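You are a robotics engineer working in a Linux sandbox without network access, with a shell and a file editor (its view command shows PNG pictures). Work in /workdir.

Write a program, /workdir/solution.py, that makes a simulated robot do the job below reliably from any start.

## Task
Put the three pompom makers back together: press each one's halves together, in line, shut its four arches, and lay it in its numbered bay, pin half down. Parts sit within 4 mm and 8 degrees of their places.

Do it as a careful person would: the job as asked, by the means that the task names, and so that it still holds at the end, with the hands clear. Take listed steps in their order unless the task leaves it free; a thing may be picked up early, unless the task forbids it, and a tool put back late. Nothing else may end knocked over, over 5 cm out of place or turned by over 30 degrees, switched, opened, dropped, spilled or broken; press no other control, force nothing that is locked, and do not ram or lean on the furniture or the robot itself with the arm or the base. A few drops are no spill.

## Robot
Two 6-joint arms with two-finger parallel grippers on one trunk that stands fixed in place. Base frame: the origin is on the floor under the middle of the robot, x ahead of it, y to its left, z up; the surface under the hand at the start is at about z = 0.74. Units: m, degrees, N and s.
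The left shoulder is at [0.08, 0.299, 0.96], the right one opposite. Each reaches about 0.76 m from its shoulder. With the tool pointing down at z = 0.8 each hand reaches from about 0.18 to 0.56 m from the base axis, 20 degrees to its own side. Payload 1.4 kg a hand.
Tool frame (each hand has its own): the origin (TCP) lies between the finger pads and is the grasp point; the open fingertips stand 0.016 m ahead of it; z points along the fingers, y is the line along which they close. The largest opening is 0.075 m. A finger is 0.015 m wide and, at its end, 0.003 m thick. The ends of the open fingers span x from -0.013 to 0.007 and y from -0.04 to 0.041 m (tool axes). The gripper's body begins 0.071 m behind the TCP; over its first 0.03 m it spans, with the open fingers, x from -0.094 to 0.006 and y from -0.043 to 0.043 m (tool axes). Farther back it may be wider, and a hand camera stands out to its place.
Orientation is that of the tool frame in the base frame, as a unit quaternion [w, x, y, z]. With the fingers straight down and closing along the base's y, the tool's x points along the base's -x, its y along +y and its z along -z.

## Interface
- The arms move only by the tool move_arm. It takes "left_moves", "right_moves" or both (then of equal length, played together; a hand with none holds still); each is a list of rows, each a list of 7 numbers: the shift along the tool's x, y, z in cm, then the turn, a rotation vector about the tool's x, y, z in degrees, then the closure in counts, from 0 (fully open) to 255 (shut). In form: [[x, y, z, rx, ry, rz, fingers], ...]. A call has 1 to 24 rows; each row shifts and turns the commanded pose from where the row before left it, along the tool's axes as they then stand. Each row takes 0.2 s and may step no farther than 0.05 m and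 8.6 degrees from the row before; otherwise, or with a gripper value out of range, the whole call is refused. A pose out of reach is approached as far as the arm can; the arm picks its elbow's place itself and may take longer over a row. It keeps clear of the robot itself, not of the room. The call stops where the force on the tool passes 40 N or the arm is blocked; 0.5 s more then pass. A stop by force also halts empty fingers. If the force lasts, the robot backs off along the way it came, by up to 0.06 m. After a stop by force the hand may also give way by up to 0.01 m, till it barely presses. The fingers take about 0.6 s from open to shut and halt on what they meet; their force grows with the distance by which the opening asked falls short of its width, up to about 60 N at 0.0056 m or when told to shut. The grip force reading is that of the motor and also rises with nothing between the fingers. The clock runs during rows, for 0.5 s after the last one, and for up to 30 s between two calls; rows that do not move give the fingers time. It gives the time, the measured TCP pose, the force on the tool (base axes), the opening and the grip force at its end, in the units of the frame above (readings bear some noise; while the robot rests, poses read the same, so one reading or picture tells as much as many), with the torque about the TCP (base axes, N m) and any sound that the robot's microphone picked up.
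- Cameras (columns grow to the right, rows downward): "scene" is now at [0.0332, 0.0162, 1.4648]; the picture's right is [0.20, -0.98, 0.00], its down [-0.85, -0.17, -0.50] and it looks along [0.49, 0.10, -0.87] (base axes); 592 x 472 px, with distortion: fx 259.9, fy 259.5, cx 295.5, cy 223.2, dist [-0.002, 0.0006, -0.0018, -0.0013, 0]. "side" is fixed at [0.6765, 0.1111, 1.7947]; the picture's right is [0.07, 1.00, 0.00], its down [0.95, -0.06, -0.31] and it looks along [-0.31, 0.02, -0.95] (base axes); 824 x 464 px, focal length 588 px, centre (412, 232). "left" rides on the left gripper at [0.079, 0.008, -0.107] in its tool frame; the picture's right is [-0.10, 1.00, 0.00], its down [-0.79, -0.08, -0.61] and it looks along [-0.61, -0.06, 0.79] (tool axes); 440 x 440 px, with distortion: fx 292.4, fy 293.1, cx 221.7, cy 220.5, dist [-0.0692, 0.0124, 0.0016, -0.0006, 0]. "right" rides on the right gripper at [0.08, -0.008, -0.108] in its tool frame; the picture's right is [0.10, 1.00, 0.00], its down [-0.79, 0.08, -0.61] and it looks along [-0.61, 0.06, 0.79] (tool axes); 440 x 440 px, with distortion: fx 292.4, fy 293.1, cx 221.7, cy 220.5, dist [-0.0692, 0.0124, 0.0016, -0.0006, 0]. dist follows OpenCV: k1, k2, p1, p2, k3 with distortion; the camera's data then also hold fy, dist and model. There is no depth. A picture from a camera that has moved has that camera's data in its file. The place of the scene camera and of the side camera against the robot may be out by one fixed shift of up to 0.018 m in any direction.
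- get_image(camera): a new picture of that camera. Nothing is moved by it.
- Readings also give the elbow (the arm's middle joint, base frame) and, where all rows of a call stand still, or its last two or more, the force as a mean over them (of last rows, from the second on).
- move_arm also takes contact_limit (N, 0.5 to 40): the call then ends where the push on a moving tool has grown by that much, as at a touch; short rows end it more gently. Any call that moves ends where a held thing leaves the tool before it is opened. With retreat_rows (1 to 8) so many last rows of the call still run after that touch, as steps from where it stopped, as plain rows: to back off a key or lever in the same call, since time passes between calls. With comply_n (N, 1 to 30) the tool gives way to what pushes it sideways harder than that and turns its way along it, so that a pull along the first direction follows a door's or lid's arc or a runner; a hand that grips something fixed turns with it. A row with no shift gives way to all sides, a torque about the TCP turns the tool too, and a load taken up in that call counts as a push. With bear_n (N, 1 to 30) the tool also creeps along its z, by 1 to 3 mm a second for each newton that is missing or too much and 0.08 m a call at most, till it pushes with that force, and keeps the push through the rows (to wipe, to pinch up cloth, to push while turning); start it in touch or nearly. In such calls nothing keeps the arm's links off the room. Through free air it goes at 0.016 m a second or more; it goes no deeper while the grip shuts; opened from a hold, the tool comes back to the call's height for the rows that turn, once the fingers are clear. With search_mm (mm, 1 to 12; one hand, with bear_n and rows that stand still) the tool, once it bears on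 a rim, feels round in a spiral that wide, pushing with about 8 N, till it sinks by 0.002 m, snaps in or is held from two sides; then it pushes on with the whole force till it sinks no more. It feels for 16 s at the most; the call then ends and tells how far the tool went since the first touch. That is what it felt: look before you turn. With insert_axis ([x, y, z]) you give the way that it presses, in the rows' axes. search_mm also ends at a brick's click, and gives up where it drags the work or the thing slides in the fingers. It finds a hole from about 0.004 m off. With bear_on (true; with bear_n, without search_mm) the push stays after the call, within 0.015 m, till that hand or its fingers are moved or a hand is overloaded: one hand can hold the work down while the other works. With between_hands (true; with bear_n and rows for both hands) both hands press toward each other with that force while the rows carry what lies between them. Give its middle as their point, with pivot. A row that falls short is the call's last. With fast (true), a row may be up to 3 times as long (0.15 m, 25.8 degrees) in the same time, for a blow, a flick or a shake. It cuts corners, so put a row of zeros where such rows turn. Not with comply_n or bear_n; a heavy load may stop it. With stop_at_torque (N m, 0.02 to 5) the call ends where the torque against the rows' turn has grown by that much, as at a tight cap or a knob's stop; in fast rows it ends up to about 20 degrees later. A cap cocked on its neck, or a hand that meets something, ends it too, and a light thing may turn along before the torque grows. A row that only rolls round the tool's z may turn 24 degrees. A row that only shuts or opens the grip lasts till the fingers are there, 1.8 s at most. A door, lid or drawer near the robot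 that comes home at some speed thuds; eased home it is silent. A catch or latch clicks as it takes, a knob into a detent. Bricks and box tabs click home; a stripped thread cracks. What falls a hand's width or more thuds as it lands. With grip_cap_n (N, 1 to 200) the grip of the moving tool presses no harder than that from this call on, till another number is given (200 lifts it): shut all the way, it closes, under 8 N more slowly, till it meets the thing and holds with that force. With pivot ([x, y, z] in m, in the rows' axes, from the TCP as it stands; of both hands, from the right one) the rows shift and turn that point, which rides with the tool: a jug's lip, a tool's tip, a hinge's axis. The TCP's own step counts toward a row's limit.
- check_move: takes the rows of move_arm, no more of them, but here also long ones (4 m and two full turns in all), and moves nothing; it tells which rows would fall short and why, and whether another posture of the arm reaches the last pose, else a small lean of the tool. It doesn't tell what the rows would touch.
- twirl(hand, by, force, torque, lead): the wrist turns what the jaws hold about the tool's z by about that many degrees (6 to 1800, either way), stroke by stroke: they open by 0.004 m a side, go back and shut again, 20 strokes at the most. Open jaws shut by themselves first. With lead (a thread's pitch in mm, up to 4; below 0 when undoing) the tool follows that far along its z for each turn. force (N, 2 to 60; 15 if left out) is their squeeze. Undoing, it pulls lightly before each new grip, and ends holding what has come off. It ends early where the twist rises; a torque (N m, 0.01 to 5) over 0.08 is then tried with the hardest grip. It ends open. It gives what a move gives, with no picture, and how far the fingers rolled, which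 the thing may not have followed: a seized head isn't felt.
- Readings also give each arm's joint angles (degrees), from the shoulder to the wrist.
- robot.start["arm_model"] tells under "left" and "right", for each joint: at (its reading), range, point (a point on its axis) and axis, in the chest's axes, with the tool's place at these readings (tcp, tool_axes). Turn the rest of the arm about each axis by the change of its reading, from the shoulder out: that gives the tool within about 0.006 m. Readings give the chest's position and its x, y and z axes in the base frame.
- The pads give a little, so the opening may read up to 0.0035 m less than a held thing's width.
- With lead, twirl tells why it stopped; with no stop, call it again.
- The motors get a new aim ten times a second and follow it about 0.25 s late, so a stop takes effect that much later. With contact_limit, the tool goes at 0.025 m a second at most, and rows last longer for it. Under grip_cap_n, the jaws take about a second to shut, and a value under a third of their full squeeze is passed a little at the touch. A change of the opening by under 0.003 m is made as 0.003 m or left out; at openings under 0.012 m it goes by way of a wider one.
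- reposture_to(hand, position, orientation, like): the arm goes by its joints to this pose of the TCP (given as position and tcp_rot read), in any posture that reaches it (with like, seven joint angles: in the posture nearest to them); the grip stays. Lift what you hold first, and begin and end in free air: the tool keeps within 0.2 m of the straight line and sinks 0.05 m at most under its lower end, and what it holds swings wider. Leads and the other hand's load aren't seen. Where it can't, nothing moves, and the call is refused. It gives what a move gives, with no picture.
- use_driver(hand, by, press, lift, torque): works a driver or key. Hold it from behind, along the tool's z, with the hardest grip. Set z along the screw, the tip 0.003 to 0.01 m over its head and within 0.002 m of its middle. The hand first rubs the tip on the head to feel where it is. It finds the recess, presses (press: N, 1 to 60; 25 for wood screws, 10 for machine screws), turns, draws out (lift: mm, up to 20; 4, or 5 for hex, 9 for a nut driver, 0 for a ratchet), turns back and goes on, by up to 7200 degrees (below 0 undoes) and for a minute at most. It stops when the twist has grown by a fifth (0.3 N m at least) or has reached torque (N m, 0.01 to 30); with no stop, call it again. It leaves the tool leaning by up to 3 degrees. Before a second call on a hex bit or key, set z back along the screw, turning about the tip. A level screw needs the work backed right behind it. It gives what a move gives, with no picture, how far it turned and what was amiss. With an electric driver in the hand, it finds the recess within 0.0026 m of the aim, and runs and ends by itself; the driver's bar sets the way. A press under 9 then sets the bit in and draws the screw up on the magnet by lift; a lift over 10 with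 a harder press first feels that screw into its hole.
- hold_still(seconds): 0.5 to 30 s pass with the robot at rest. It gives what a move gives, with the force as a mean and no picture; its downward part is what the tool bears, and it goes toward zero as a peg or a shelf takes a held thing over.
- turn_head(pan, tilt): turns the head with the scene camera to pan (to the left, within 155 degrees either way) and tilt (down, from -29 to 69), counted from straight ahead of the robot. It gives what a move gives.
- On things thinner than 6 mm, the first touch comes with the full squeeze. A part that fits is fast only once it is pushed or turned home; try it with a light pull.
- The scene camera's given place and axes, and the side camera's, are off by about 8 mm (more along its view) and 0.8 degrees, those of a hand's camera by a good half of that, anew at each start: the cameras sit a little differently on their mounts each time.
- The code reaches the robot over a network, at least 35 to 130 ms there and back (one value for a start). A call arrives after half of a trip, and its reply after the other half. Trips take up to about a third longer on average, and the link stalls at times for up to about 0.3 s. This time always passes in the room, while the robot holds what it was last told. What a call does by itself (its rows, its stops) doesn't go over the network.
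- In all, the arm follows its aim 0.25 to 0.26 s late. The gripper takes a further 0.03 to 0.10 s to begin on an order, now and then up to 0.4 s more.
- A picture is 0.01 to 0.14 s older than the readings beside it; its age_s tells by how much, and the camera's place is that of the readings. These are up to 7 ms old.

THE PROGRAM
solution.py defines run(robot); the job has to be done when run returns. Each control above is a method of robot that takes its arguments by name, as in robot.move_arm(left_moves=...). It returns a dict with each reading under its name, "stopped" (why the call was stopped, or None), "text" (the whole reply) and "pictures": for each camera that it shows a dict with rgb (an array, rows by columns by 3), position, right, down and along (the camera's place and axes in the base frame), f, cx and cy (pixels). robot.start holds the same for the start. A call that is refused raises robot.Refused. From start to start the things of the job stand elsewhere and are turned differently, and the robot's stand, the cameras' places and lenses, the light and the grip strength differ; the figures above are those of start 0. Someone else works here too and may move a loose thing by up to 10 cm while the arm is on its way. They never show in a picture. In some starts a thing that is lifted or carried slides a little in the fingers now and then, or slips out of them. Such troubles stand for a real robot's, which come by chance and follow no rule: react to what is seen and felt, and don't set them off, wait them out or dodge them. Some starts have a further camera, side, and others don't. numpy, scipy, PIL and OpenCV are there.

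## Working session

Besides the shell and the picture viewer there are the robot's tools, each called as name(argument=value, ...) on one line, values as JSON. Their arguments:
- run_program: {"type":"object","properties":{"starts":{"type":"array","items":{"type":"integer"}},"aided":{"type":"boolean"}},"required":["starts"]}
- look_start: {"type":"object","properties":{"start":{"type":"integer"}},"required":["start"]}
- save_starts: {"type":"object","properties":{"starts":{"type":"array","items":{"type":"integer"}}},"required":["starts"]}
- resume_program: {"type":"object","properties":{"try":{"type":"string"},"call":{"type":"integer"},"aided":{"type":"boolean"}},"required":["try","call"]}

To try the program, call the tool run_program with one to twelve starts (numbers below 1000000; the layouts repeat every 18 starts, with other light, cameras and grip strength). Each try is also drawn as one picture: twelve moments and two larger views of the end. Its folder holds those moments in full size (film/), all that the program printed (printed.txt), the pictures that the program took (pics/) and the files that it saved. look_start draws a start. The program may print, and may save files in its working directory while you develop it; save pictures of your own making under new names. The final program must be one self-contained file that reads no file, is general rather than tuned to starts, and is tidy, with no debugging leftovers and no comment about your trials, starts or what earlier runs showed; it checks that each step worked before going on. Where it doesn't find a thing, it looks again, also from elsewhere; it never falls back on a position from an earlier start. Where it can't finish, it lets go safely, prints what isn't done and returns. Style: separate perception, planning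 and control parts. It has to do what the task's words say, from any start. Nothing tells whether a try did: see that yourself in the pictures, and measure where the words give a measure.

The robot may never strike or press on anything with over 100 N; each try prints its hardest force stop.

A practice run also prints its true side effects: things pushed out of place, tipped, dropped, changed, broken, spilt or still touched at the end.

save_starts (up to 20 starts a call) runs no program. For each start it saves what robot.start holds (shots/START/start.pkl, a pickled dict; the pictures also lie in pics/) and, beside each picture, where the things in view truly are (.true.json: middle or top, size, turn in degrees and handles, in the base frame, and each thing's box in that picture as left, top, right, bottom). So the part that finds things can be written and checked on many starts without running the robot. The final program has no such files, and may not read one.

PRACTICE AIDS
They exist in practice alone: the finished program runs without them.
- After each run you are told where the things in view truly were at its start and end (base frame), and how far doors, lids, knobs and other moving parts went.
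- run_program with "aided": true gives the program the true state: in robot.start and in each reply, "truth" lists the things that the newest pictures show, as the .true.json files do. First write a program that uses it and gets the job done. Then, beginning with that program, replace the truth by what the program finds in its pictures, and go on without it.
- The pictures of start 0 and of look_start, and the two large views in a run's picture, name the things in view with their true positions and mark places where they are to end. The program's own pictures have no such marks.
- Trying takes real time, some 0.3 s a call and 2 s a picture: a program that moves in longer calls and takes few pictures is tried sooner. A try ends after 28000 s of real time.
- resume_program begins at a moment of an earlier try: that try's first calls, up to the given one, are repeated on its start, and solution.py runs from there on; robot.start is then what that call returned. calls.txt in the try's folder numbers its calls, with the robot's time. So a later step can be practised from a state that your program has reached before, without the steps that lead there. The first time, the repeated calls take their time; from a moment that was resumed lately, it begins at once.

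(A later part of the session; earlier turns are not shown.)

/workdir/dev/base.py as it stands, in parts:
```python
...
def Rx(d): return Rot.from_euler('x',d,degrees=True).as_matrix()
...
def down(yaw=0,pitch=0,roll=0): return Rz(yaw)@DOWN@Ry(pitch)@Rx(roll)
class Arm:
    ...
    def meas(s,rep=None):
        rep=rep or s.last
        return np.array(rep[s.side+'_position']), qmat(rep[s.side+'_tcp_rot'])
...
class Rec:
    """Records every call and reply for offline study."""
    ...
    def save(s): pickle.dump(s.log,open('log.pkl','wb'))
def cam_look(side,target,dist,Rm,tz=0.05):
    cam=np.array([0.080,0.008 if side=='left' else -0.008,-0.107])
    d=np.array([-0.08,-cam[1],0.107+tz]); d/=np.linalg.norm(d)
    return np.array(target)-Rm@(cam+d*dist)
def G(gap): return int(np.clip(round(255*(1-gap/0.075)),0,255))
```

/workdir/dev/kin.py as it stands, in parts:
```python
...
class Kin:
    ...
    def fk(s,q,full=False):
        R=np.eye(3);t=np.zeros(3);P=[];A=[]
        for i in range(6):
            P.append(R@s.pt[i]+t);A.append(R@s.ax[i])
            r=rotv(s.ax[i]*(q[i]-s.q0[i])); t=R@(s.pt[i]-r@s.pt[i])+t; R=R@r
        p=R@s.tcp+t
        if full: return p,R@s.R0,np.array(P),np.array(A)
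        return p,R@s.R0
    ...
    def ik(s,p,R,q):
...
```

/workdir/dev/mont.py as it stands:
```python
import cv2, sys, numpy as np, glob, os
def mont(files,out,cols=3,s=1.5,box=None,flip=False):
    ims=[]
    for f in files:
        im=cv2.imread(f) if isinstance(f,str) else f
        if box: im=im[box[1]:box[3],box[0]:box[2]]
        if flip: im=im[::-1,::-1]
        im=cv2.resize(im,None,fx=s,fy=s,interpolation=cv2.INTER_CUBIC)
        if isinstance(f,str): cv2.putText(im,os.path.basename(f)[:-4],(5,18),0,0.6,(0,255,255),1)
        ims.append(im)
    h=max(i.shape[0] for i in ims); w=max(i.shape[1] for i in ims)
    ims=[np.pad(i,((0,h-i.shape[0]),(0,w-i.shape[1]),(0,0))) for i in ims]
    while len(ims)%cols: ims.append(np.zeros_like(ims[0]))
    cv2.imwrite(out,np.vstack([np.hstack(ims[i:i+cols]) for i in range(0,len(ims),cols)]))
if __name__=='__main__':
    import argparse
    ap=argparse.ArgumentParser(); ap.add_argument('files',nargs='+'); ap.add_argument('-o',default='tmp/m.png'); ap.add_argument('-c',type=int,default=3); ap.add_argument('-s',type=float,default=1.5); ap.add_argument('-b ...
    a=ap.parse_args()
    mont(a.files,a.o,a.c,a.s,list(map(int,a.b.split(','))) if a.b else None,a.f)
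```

run_program(starts=[0])

```text
start 0: the program ran to its end; ended at 25 s after 26 calls; force stops 0; side effects: pom half is still touched; picture: runs/003_start0/film.png
truly, at the start (base frame, m): pin half middle [0.386, 0.203, 0.762], turned 8.0 degrees; pin half middle [0.441, 0.498, 0.762], turned -133.0 degrees; pin half middle [0.45, 0.344, 0.762], turned -1.0 degrees; socket half middle [0.346, -0.232, 0.757], turned 98.0 degrees; socket half middle [0.332, 0.008, 0.757], turned -83.0 degrees; socket half middle [0.477, -0.17, 0.757], turned -42.0 degrees; teal first upper arch middle [0.341, -0.057, 0.754], turned to 168.0 degrees (shut 0.0, open 180.0); teal second upper arch middle [0.322, 0.073, 0.754], turned to 170.0 degrees (shut 0.0, open 180.0); white first upper arch middle [0.339, -0.177, 0.754], turned to 166.0 degrees (shut 0.0, open 180.0); blue second upper arch middle [0.419, -0.121, 0.754], turned to 169.0 degrees (shut 0.0, open 180.0); work board middle [0.436, 0.07, 0.744], turned -90.0 degrees; white second lower arch middle [0.331, 0.196, 0.76], turned to 168.0 degrees (shut 0.0, open 180.0); blue second lower arch middle [0.374, 0.343, 0.761], turned to 170.0 degrees (shut 0.0, open 180.0); white first lower arch middle [0.44, 0.212, 0.76], turned to 172.0 degrees (shut 0.0, open 180.0); teal first lower arch middle [0.397, 0.449, 0.76], turned to 170.0 degrees (shut 0.0, open 180.0); maker holder middle [0.53, 0.067, 0.759], turned -90.0 degrees
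truly, at the end (base frame, m): pin half middle [0.386, 0.203, 0.762], turned 8.0 degrees; pin half middle [0.441, 0.498, 0.762], turned -133.0 degrees; pin half middle [0.45, 0.344, 0.762], turned -1.0 degrees; socket half middle [0.346, -0.232, 0.757], turned 98.0 degrees; socket half middle [0.332, 0.008, 0.757], turned -83.0 degrees; socket half middle [0.357, -0.017, 0.905], turned 0.0 degrees; blue second upper arch middle [0.282, -0.017, 0.905], turned to 169.3 degrees (shut 0.0, open 180.0); blue first upper arch middle [0.433, -0.011, 0.901], turned to 170.9 degrees (shut 0.0, open 180.0); teal first upper arch middle [0.341, -0.057, 0.754], turned to 168.0 degrees (shut 0.0, open 180.0); teal second upper arch middle [0.322, 0.073, 0.754], turned to 170.0 degrees (shut 0.0, open 180.0); work board middle [0.436, 0.07, 0.744], turned -90.0 degrees; white first upper arch middle [0.339, -0.177, 0.754], turned to 166.0 degrees (shut 0.0, open 180.0); maker holder middle [0.53, 0.067, 0.759], turned -90.0 degrees; white second lower arch middle [0.331, 0.196, 0.76], turned to 168.0 degrees (shut 0.0, open 180.0); white first lower arch middle [0.44, 0.212, 0.76], turned to 172.0 degrees (shut 0.0, open 180.0); white second upper arch middle [0.355, -0.286, 0.754], turned to 171.0 degrees (shut 0.0, open 180.0)
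truly, parts that move: teal first upper arch turns from 0 (shut) to 180 (open) degrees: 168 at the start, 168 to 168 on the way, 168 at the end; teal second upper arch turns from 0 (shut) to 180 (open) degrees: 170 at the start, 170 to 170 on the way, 170 at the end; white first upper arch turns from 0 (shut) to 180 (open) degrees: 166 at the start, 166 to 166 on the way, 166 at the end; blue second upper arch turns from 0 (shut) to 180 (open) degrees: 169 at the start, 169 to 169.3 on the way, 169.3 at the end; white second lower arch turns from 0 (shut) to 180 (open) degrees: 168 at the start, 168 to 168 on the way, 168 at the end; blue second lower arch turns from 0 (shut) to 180 (open) degrees: 170 at the start, 170 to 170 on the way, 170 at the end; white first lower arch turns from 0 (shut) to 180 (open) degrees: 172 at the start, 172 to 172 on the way, 172 at the end; teal first lower arch turns from 0 (shut) to 180 (open) degrees: 170 at the start, 170 to 170 on the way, 170 at the end
0.784] err mm [2.8 0.6 7.8] rot err [ 0.2887 -0.8477  0.6329] F [-0.4, -0.3, 1.3] gap 0.0652 None t 3.8 []
right cmd [ 0.4742 -0.1706  0.7612] err mm [2.8 0.6 5.7] rot err [ 0.3049 -0.4855  0.6329] F [-3.7, -1.5, 0.6] gap 0.0652 None t 5.2 []
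right cmd [ 0.4742 -0.1706  0.7612] err mm [2.9 0.6 5.7] rot err [ 0.3049 -0.4855  0.6329] F [-0.1, 0.0, 2.4] gap 0.0414 None t 8.0 []
clock: 8.0
left_position: [0.27, 0.2887, 1.0301]
left_tcp_rot: [0.003, 0.0, 1.0, -0.002]
left_contact_force: [-0.5, -0.1, 0.1]
left_mean force: [-0.08, 0.02, 0.09]
left_torque: [0.0, 0.0, 0.0]
left_finger_gap: 0.0749
left_grip_force: 0.0
left_joint angles: [2.5, -3.2, 0.0, 96.2, 86.7, 89.8, 2.5]
left_elbow: [0.0649, 0.3, 1.2241]
right_position: [0.4771, -0.17, 0.7669]
right_tcp_rot: [0.003, 0.353, 0.935, 0.004]
right_contact_force: [-0.1, 0.0, 2.4]
right_mean force: [0.2, 0.01, 1.84]
right_torque: [-0.05, -0.04, 0.06]
right_finger_gap: 0.0414
right_grip_force: 22.6
right_joint angles: [12.6, 53.3, 0.0, 76.3, 49.8, 89.9, 54.0]
right_elbow: [0.2859, -0.2489, 1.118]
right joints allow a turn about the tool's z of: [60.0, -180.0]
chest position: [0.0001, 0.0001, 0.9602]
chest axes: [[1.0, 0.0, 0.0], [0.0, 1.0, 0.0], [0.0, 0.0, 1.0]]
head pan, tilt: [11.6, 60.0]
right cmd [ 0.477 -0.17   0.819] err mm [ -4.5  -0.7 -11. ] rot err [-0.1654  1.1688  0.6329] F [-2.8, -1.4, -3.2] gap 0.0414 None t 9.9 []
right cmd [ 0.36 -0.08  0.93] err mm [ -1.   -1.4 -10.9] rot err [-0.3438  1.1458 -0.9167] F [-2.7, -1.6, -2.9] gap 0.0414 None t 11.9 []
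right cmd [ 0.36 -0.02  0.93] err mm [ 0.9  0.4 -0.5] rot err [-0.4108 -0.6833  0.267 ] F [3.8, 0.9, -0.2] gap 0.0414 None t 14.1 []
left cmd [0.3579 0.0281 1.0025] err mm [-0.3417  2.4518  0.9156] rot err [0.3107 0.0694 0.6647] F [-4.8, 3.6, -2.4] gap 0.0749 None t 17.5 []
left cmd [ 0.3565 -0.0139  0.9755] err mm [2.2437 3.3043 7.3226] rot err [-0.4577 -0.6575  0.3256] F [0.1, 1.6, 1.5] gap 0.0749 None t 18.7 []
left cmd [ 0.3555 -0.0423  0.967 ] err mm [ 6.5708 19.2873  6.3909] rot err [ 2.341  -1.0332  2.0751] F [-4.7, 8.8, -1.7] gap 0.0749 None t 20.1 []
right cmd [ 0.36 -0.02  0.93] err mm [ 0.6  1.  -1.5] rot err [-0.2677  0.5559 -0.2675] F [-0.2, -0.9, 0.8] gap 0.0414 None t 21.6 []
right cmd [ 0.36 -0.02  0.93] err mm [ -2.9 -10.  -12.4] rot err [19.6885  2.718  -2.1335] F [3.6, -3.4, -2.5] gap 0.0414 None t 23.6 []
right cmd [ 0.36 -0.02  0.93] err mm [ -2.8 -10.1 -12.6] rot err [49.6791  2.1291 -2.8388] F [0.0, -3.5, -3.2] gap 0.0414 None t 24.5 []
```

```bash
cd /workdir; python3 dev/mont.py $(ls runs/003_start0/pics/*.png | grep -v /000_) -o tmp/a.png -c 4 -s 1
```

```text
(no output)
```

View /workdir/tmp/a.png

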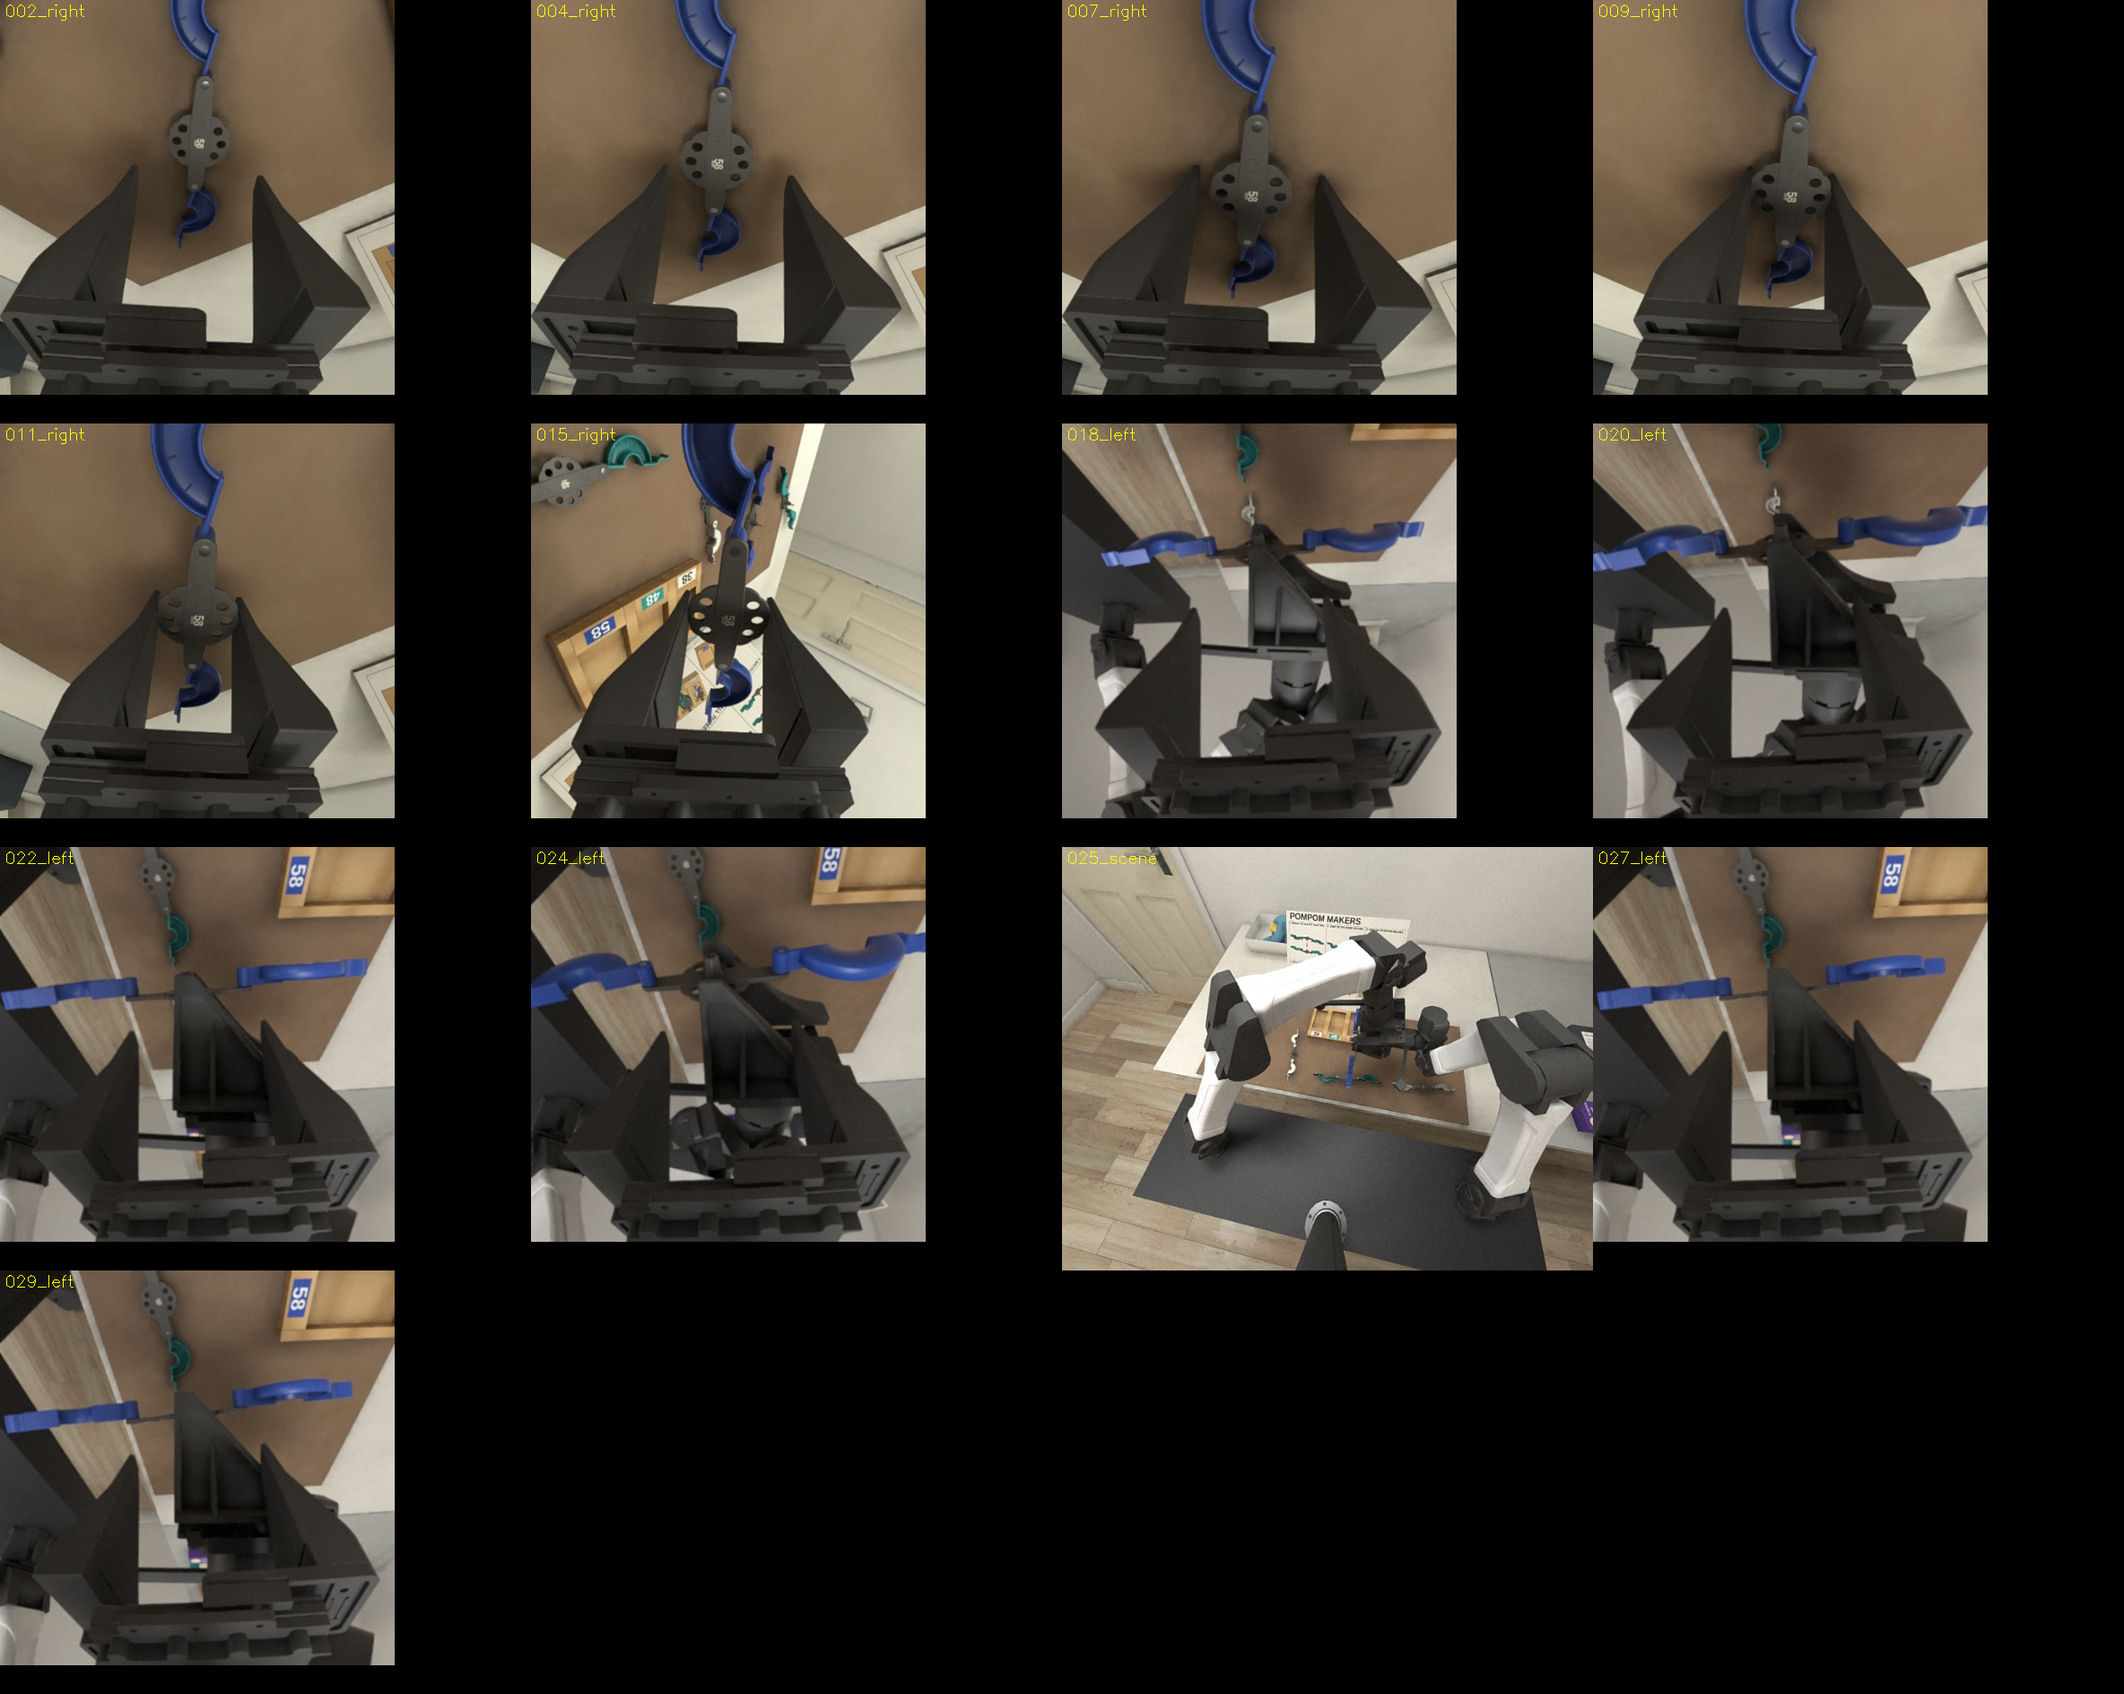

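```bash
cd /workdir; cat > solution.py <<'E'
import sys; sys.path.insert(0,'/workdir/dev')
from base import *
def run(robot):
    robot=Rec(robot)
    try: go(robot)
    finally: robot.save()
def go(robot):
    L=Arm(robot,'left'); R=Arm(robot,'right')
    pic=lambda c: robot.get_image(camera=c)
    # card
    Rm=down(0,-35)
    L.go([0.45,0.2,0.95],Rm); pic('left')
    L.go([0.55,0.12,0.9],down(0,-45)); pic('left')
    L.go([0.55,0.03,0.9],down(0,-45)); pic('left')
    L.go([0.55,0.06,0.83],down(0,10-15)); pic('left')
    L.go([0.35,0.3,0.95],down())
    t=np.array([0.477,-0.17,0.769])
    R.go(t+[0,0,0.05],down(-42),G(0.065))
    R.go(t+[0,0,0.015],step=0.01)
    e=R.meas()[0]-R.p
    R.go(t-e+[0,0,0.006],step=0.01)
    R.go(g=255,extra=3,grip_cap_n=25)
    R.go(t+[0,0,0.05],step=0.01)
    R.go([0.36,-0.08,0.93],down(0))
    R.go([0.36,-0.02,0.96],Rx(60)@down(0))
    R.go([0.36,0.02,0.96],Rx(110)@down(0))
    c=np.array([0.36,0.03,0.965])
    for rx,d,tz in ((-40,0.2,0.1),(-40,0.16,0.2),(-50,0.14,0.3),(-30,0.12,0.4),(-10,0.11,0.5)):
        Rm=Rx(rx)@down(-90)
        L.go(cam_look('left',c,d,Rm,tz),Rm); pic('left')
E
```

```text
(no output)
```

run_program(starts=[0])

```text
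start 0: the program ran to its end; ended at 33 s after 27 calls; force stops 0; side effects: pom half is still touched; picture: runs/004_start0/film.png
truly, at the start (base frame, m): pin half middle [0.386, 0.203, 0.762], turned 8.0 degrees; pin half middle [0.441, 0.498, 0.762], turned -133.0 degrees; pin half middle [0.45, 0.344, 0.762], turned -1.0 degrees; socket half middle [0.346, -0.232, 0.757], turned 98.0 degrees; socket half middle [0.332, 0.008, 0.757], turned -83.0 degrees; socket half middle [0.477, -0.17, 0.757], turned -42.0 degrees; teal first upper arch middle [0.341, -0.057, 0.754], turned to 168.0 degrees (shut 0.0, open 180.0); teal second upper arch middle [0.322, 0.073, 0.754], turned to 170.0 degrees (shut 0.0, open 180.0); white first upper arch middle [0.339, -0.177, 0.754], turned to 166.0 degrees (shut 0.0, open 180.0); blue second upper arch middle [0.419, -0.121, 0.754], turned to 169.0 degrees (shut 0.0, open 180.0); work board middle [0.436, 0.07, 0.744], turned -90.0 degrees; white second lower arch middle [0.331, 0.196, 0.76], turned to 168.0 degrees (shut 0.0, open 180.0); blue second lower arch middle [0.374, 0.343, 0.761], turned to 170.0 degrees (shut 0.0, open 180.0); white first lower arch middle [0.44, 0.212, 0.76], turned to 172.0 degrees (shut 0.0, open 180.0); teal first lower arch middle [0.397, 0.449, 0.76], turned to 170.0 degrees (shut 0.0, open 180.0); maker holder middle [0.53, 0.067, 0.759], turned -90.0 degrees
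truly, at the end (base frame, m): pin half middle [0.386, 0.203, 0.762], turned 8.0 degrees; pin half middle [0.441, 0.498, 0.762], turned -133.0 degrees; pin half middle [0.45, 0.344, 0.762], turned -1.0 degrees; socket half middle [0.346, -0.232, 0.757], turned 98.0 degrees; socket half middle [0.332, 0.008, 0.757], turned -83.0 degrees; socket half middle [0.37, 0.024, 0.954], turned 0.0 degrees; blue second upper arch middle [0.294, 0.028, 0.949], turned to 180.0 degrees (shut 0.0, open 180.0); blue first upper arch middle [0.445, 0.028, 0.954], turned to 169.9 degrees (shut 0.0, open 180.0); teal first upper arch middle [0.341, -0.057, 0.754], turned to 168.0 degrees (shut 0.0, open 180.0); teal second upper arch middle [0.322, 0.073, 0.754], turned to 170.0 degrees (shut 0.0, open 180.0); work board middle [0.436, 0.07, 0.744], turned -90.0 degrees; maker holder middle [0.53, 0.067, 0.759], turned -90.0 degrees; white second lower arch middle [0.331, 0.196, 0.76], turned to 168.0 degrees (shut 0.0, open 180.0); white first upper arch middle [0.339, -0.177, 0.754], turned to 166.0 degrees (shut 0.0, open 180.0); white first lower arch middle [0.44, 0.212, 0.76], turned to 172.0 degrees (shut 0.0, open 180.0); white second upper arch middle [0.355, -0.286, 0.754], turned to 171.0 degrees (shut 0.0, open 180.0)
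truly, parts that move: teal first upper arch turns from 0 (shut) to 180 (open) degrees: 168 at the start, 168 to 168 on the way, 168 at the end; teal second upper arch turns from 0 (shut) to 180 (open) degrees: 170 at the start, 170 to 170 on the way, 170 at the end; white first upper arch turns from 0 (shut) to 180 (open) degrees: 166 at the start, 166 to 166 on the way, 166 at the end; blue second upper arch turns from 0 (shut) to 180 (open) degrees: 169 at the start, 169 to 180 on the way, 180 at the end; white second lower arch turns from 0 (shut) to 180 (open) degrees: 168 at the start, 168 to 168 on the way, 168 at the end; blue second lower arch turns from 0 (shut) to 180 (open) degrees: 170 at the start, 170 to 170 on the way, 170 at the end; white first lower arch turns from 0 (shut) to 180 (open) degrees: 172 at the start, 172 to 172 on the way, 172 at the end; teal first lower arch turns from 0 (shut) to 180 (open) degrees: 170 at the start, 170 to 170 on the way, 170 at the end
left cmd [0.45 0.2  0.95] err mm [-0.7  2.   7. ] rot err [-0.1841 -0.2754 -0.1782] F [0.0, 1.1, 2.2] gap 0.0749 None t 1.8 []
left cmd [0.55 0.12 0.9 ] err mm [-1.3  3.1  4.7] rot err [ 0.1935  0.2273 -0.1678] F [1.2, -0.2, 0.1] gap 0.0749 None t 3.6 []
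left cmd [0.55 0.03 0.9 ] err mm [ 1.4 11.8  5.2] rot err [-0.5472 -0.3895 -0.4746] F [-5.0, 4.8, -0.1] gap 0.0749 None t 5.0 []
left cmd [0.55 0.06 0.83] err mm [ 4.1 -1.4 35.1] rot err [ -0.9186 -14.6969  -0.0401] F [-8.2, 3.9, -0.2] gap 0.0749 None t 6.7 []
left cmd [0.35 0.3  0.95] err mm [-17.8   3.7 -23.5] rot err [  0.1149 -12.06     0.2297] F [3.6, -1.0, 0.9] gap 0.0749 None t 9.4 []
right cmd [ 0.477 -0.17   0.819] err mm [-4.7  1.4  1.9] rot err [0.0573 0.4693 0.6329] F [-6.5, -1.3, 0.2] gap 0.0652 None t 11.7 []
right cmd [ 0.477 -0.17   0.784] err mm [1.5 2.5 6.5] rot err [ 0.1568 -0.5514  0.6329] F [0.6, 0.5, 2.3] gap 0.0652 None t 13.1 []
right cmd [ 0.4755 -0.1725  0.7685] err mm [2.  2.5 7. ] rot err [ 0.2638 -0.5924  0.2707] F [-0.7, 1.1, 1.8] gap 0.0652 None t 14.1 []
right cmd [ 0.4755 -0.1725  0.7685] err mm [0.1 1.9 4.1] rot err [ 0.1567 -0.5514  0.2707] F [-2.2, -0.4, 1.0] gap 0.0414 None t 16.8 []
right cmd [ 0.477 -0.17   0.819] err mm [ -4.   -0.9 -11.1] rot err [-0.2313  1.3167  0.2707] F [-3.1, -0.5, -2.5] gap 0.0414 None t 18.6 []
right cmd [ 0.36 -0.08  0.93] err mm [ 1.  -1.8 -9.6] rot err [-0.3438  1.1459 -0.4583] F [-1.3, -0.5, -2.3] gap 0.0414 None t 20.5 []
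right cmd [ 0.36 -0.02  0.96] err mm [-0.1  0.9 -5.7] rot err [-0.9224  0.1985  0.1146] F [4.9, 1.5, -0.7] gap 0.0414 None t 22.9 []
right cmd [0.36 0.02 0.96] err mm [  2.8 -12.6   4. ] rot err [-15.8655  -0.1791  -0.8572] F [-1.5, 0.8, 1.6] gap 0.0414 None t 24.8 []
left cmd [0.3592 0.075  1.031 ] err mm [-41.6051   8.2317 -25.6578] rot err [  0.5261 -11.659    0.9606] F [-4.7, 2.1, -2.7] gap 0.0749 None t 28.0 []
left cmd [0.356  0.0303 1.0271] err mm [-41.7334   8.1736 -25.6989] rot err [  0.3734 -11.53    -0.1214] F [-2.3, 2.4, -1.9] gap 0.0749 None t 29.2 []
left cmd [0.3547 0.0192 1.0251] err mm [-35.2997  16.4236 -28.5088] rot err [  3.2704 -11.6678   1.8594] F [2.0, 1.5, 3.0] gap 0.0749 None t 30.4 []
left cmd [ 0.3539 -0.0173  1.0056] err mm [-27.7701  41.3268 -20.2252] rot err [  6.1954 -13.3119   4.6611] F [-2.0, 11.9, 2.4] gap 0.0749 None t 31.8 []
left cmd [ 0.3534 -0.0343  0.9784] err mm [-27.4372  56.7754  -3.1127] rot err [  9.6254 -13.5713   3.4726] F [-4.6, 13.8, 4.1] gap 0.0749 None t 33.1 []
```

```bash
cd /workdir; python3 dev/mont.py $(ls runs/004_start0/pics/*.png | grep -v /000_) -o tmp/a.png -c 3 -s 1.5 -f
```

```text
(no output)
```

View /workdir/tmp/a.png

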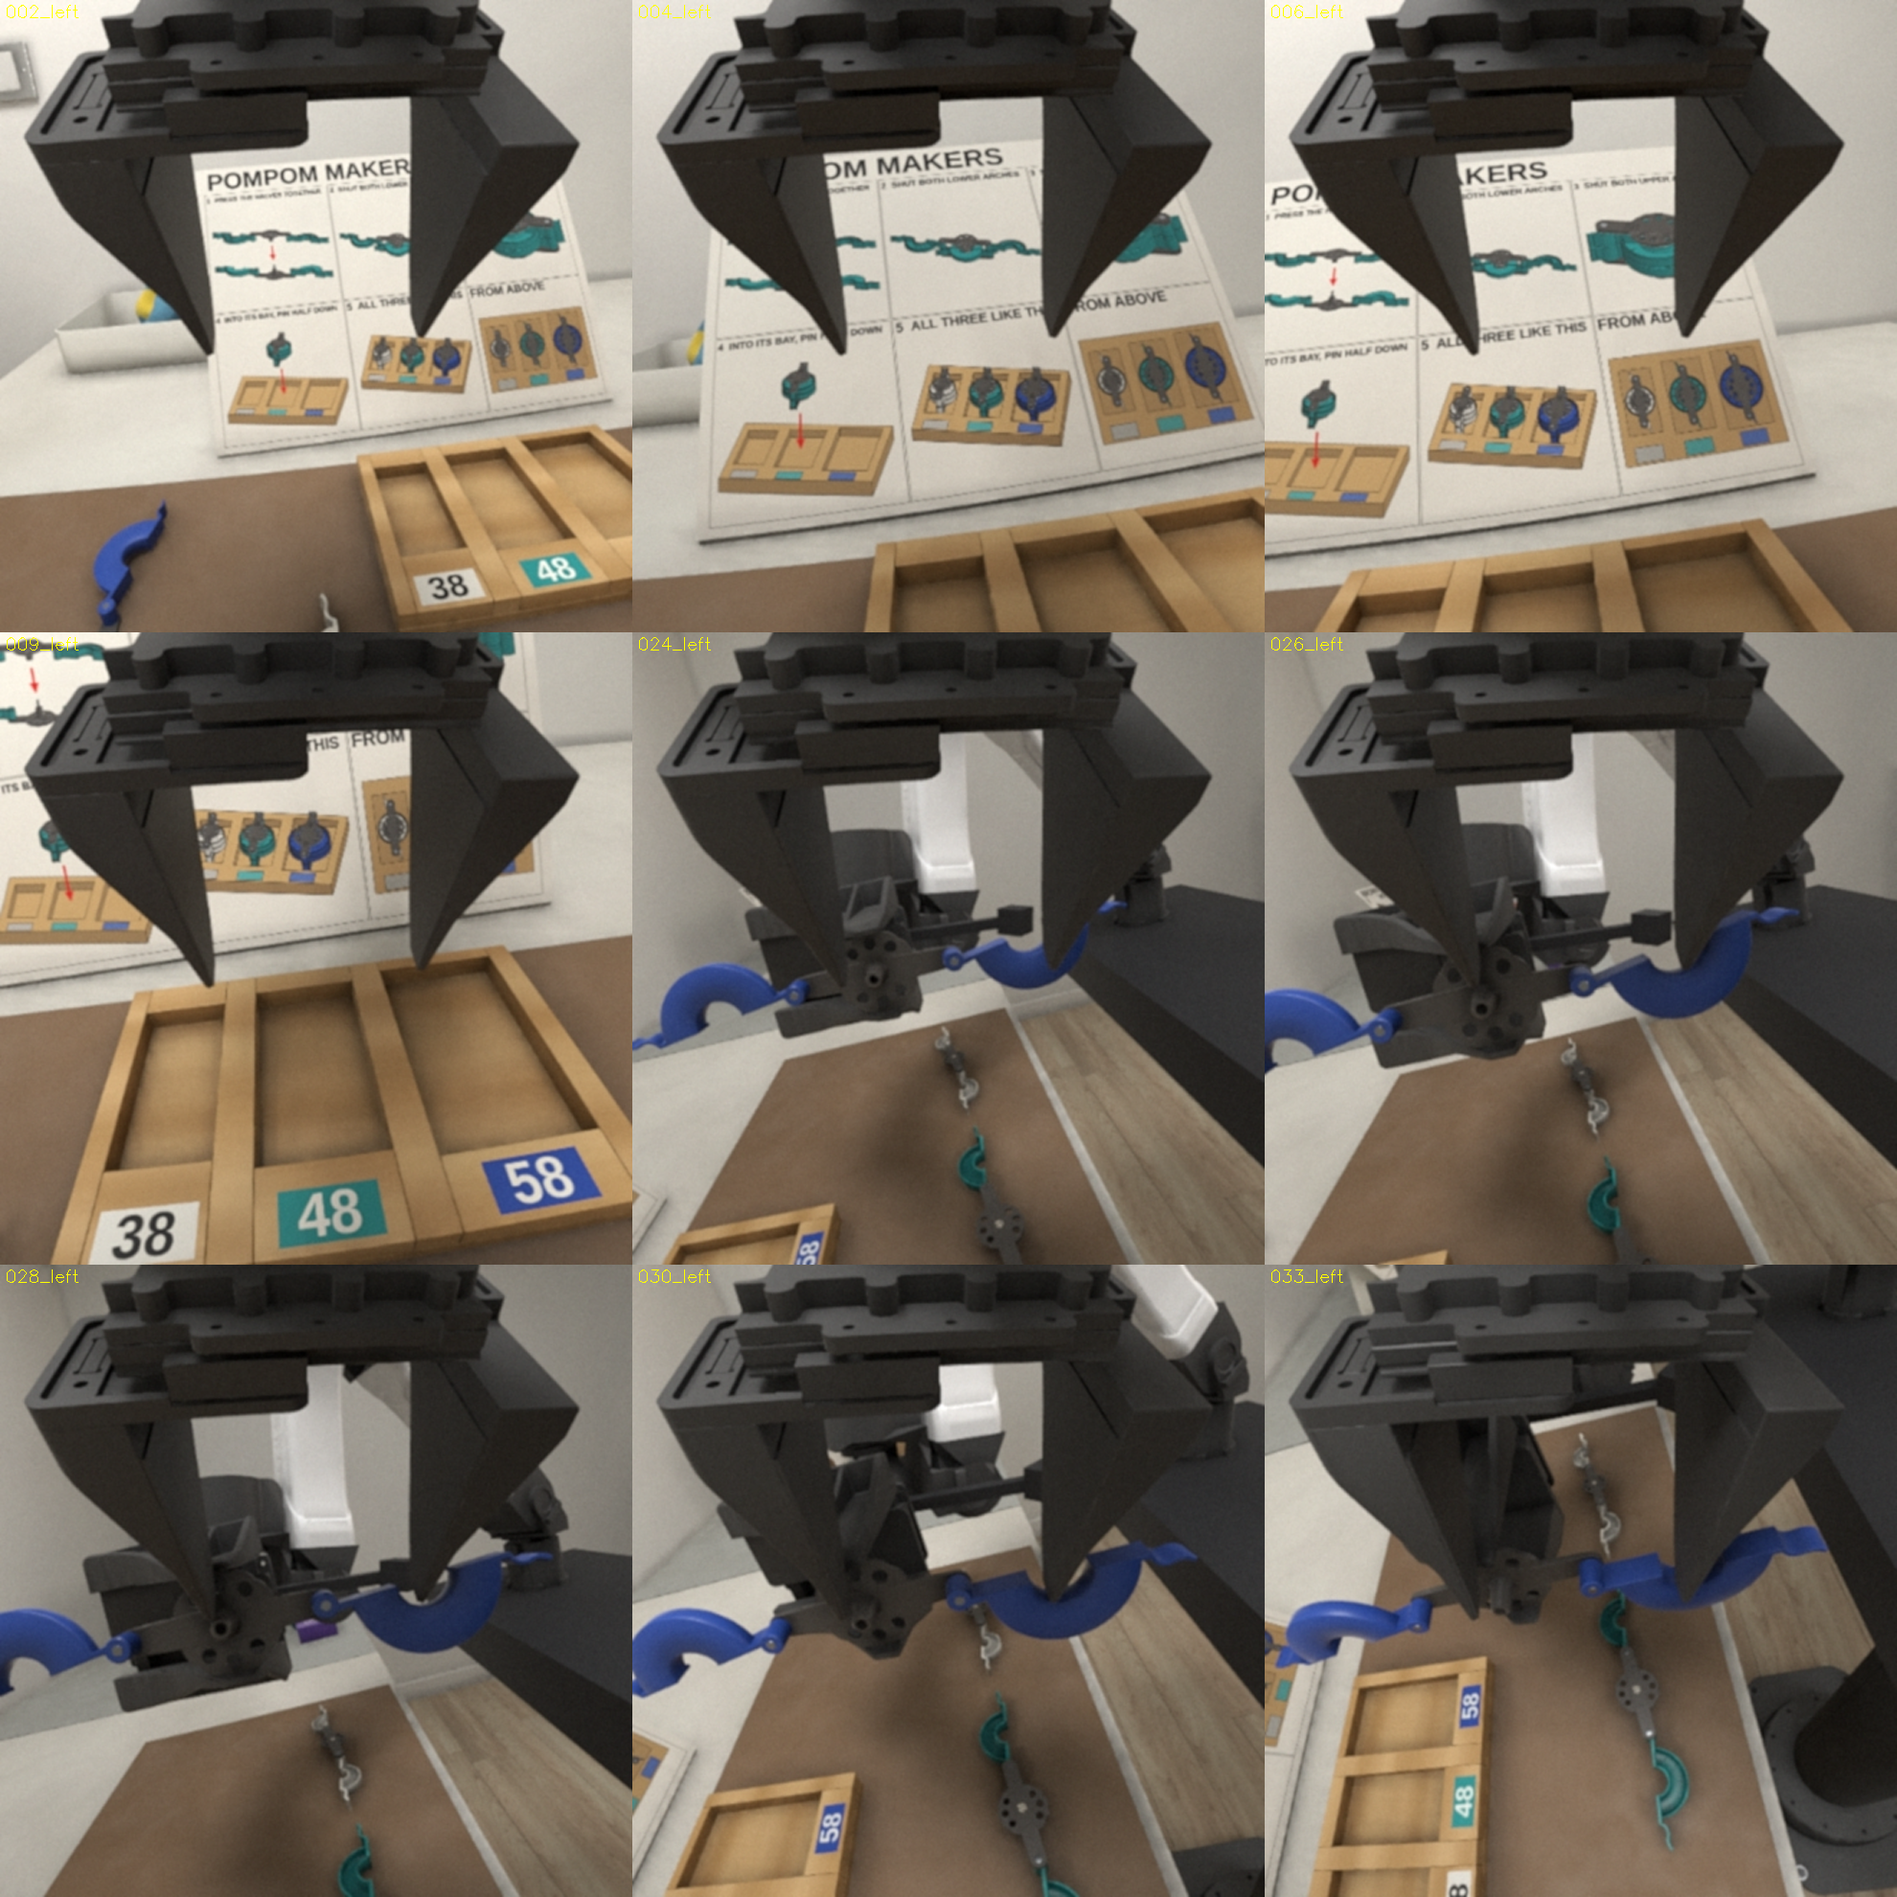

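```bash
cd /workdir; python3 - <<'E'
import cv2,numpy as np,sys
sys.path.insert(0,'dev')
from mont import mont
def cr(f,x,y,r=40,g=2.2):
    im=cv2.imread(f)[y-r:y+r,x-r:x+r].astype(float)
    return np.clip(im*g,0,255).astype(np.uint8)
P='runs/004_start0/pics/';Q='runs/002_start0/pics/'
mont([cr(P+'024_left.png',272,200),cr(P+'026_left.png',288,185),cr(P+'028_left.png',285,188),cr(P+'030_left.png',277,198),
cr(Q+'009_left.png',212,180),cr(Q+'014_left.png',232,180),cr(Q+'011_left.png',226,180,g=1.5),cr(Q+'004_left.png',222,175),cr('runs/003_start0/pics/024_left.png',205,135)],'tmp/a.png',3,7)
E
```

```text
(no output)
```

View /workdir/tmp/a.png

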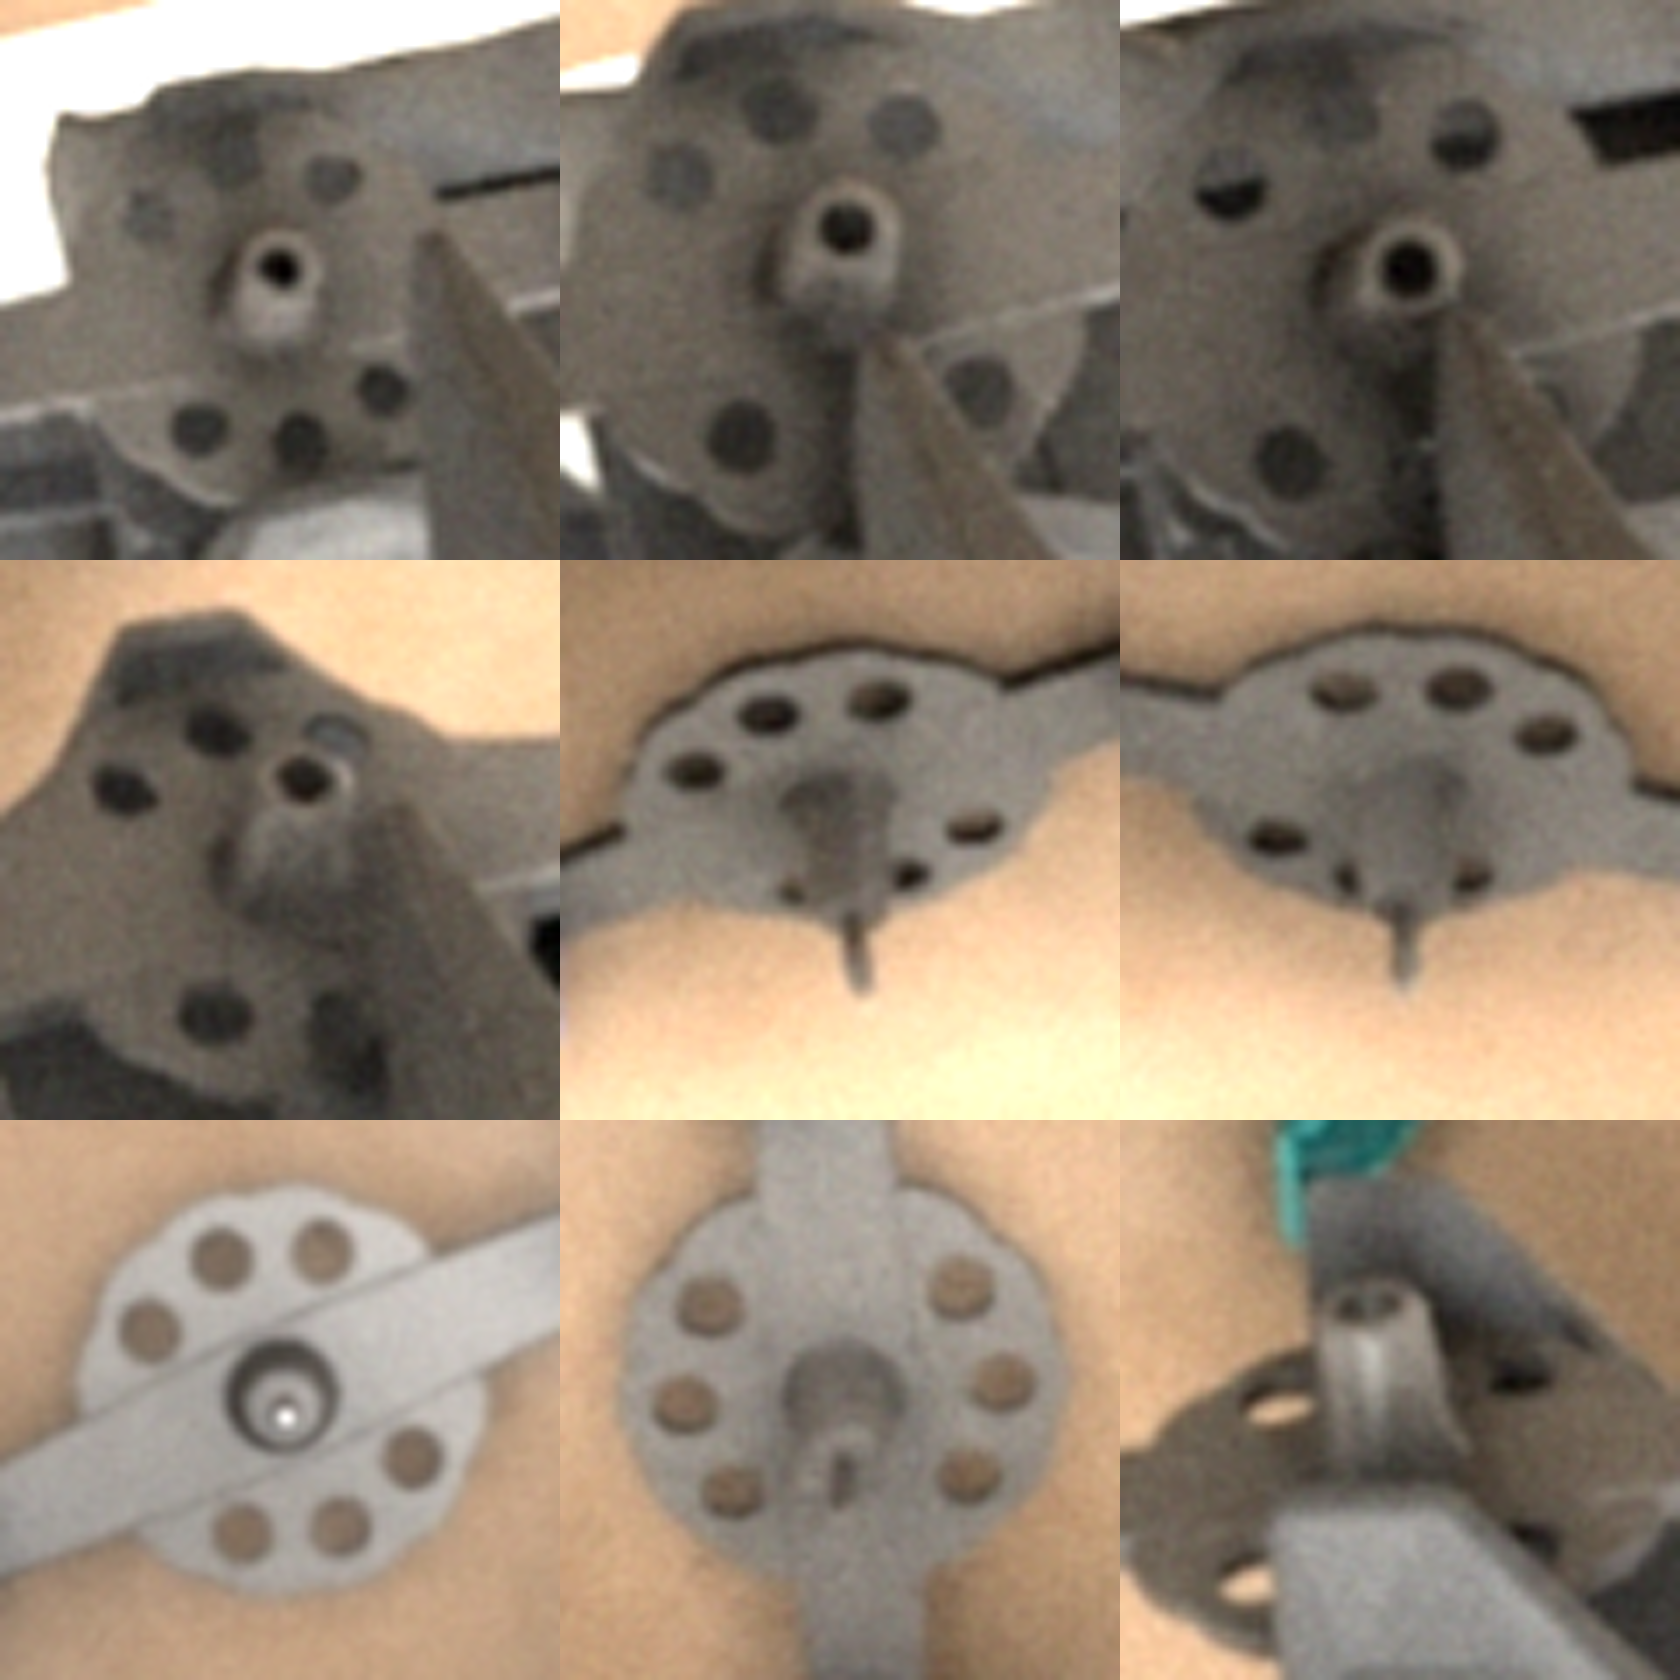

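```bash
cd /workdir; cat > solution.py <<'E'
import sys; sys.path.insert(0,'/workdir/dev')
from base import *
from kin import *
def run(robot):
    robot=Rec(robot)
    try: go(robot)
    finally: robot.save()
def go(robot):
    R=Arm(robot,'right'); K=Kin(robot.start,'right')
    import io, contextlib
    q=K.q0
    q0,_,_=K.ik(np.array([0.36,-0.02,0.82]),down(10),q)
    R.go(*K.fk(q0))
    out=[]
    def goq(q,n=None):
        with contextlib.redirect_stdout(io.StringIO()):
            rep=R.go(*K.fk(q),n=n)
        qm,_,_=K.ik(*R.meas(),q)
        out.append((q.copy(),qm,rep['right_joint angles'],rep['clock']))
    goq(q0)
    for j in range(6):
        st=np.radians([0.15,0.15,0.15,0.3,0.3,0.3][j])
        q=q0.copy()
        for s in [1]*10+[-1]*20+[1]*10:
            q[j]+=s*st; goq(q)
    pickle.dump(out,open('fr.pkl','wb'))
E
```

```text
(no output)
```

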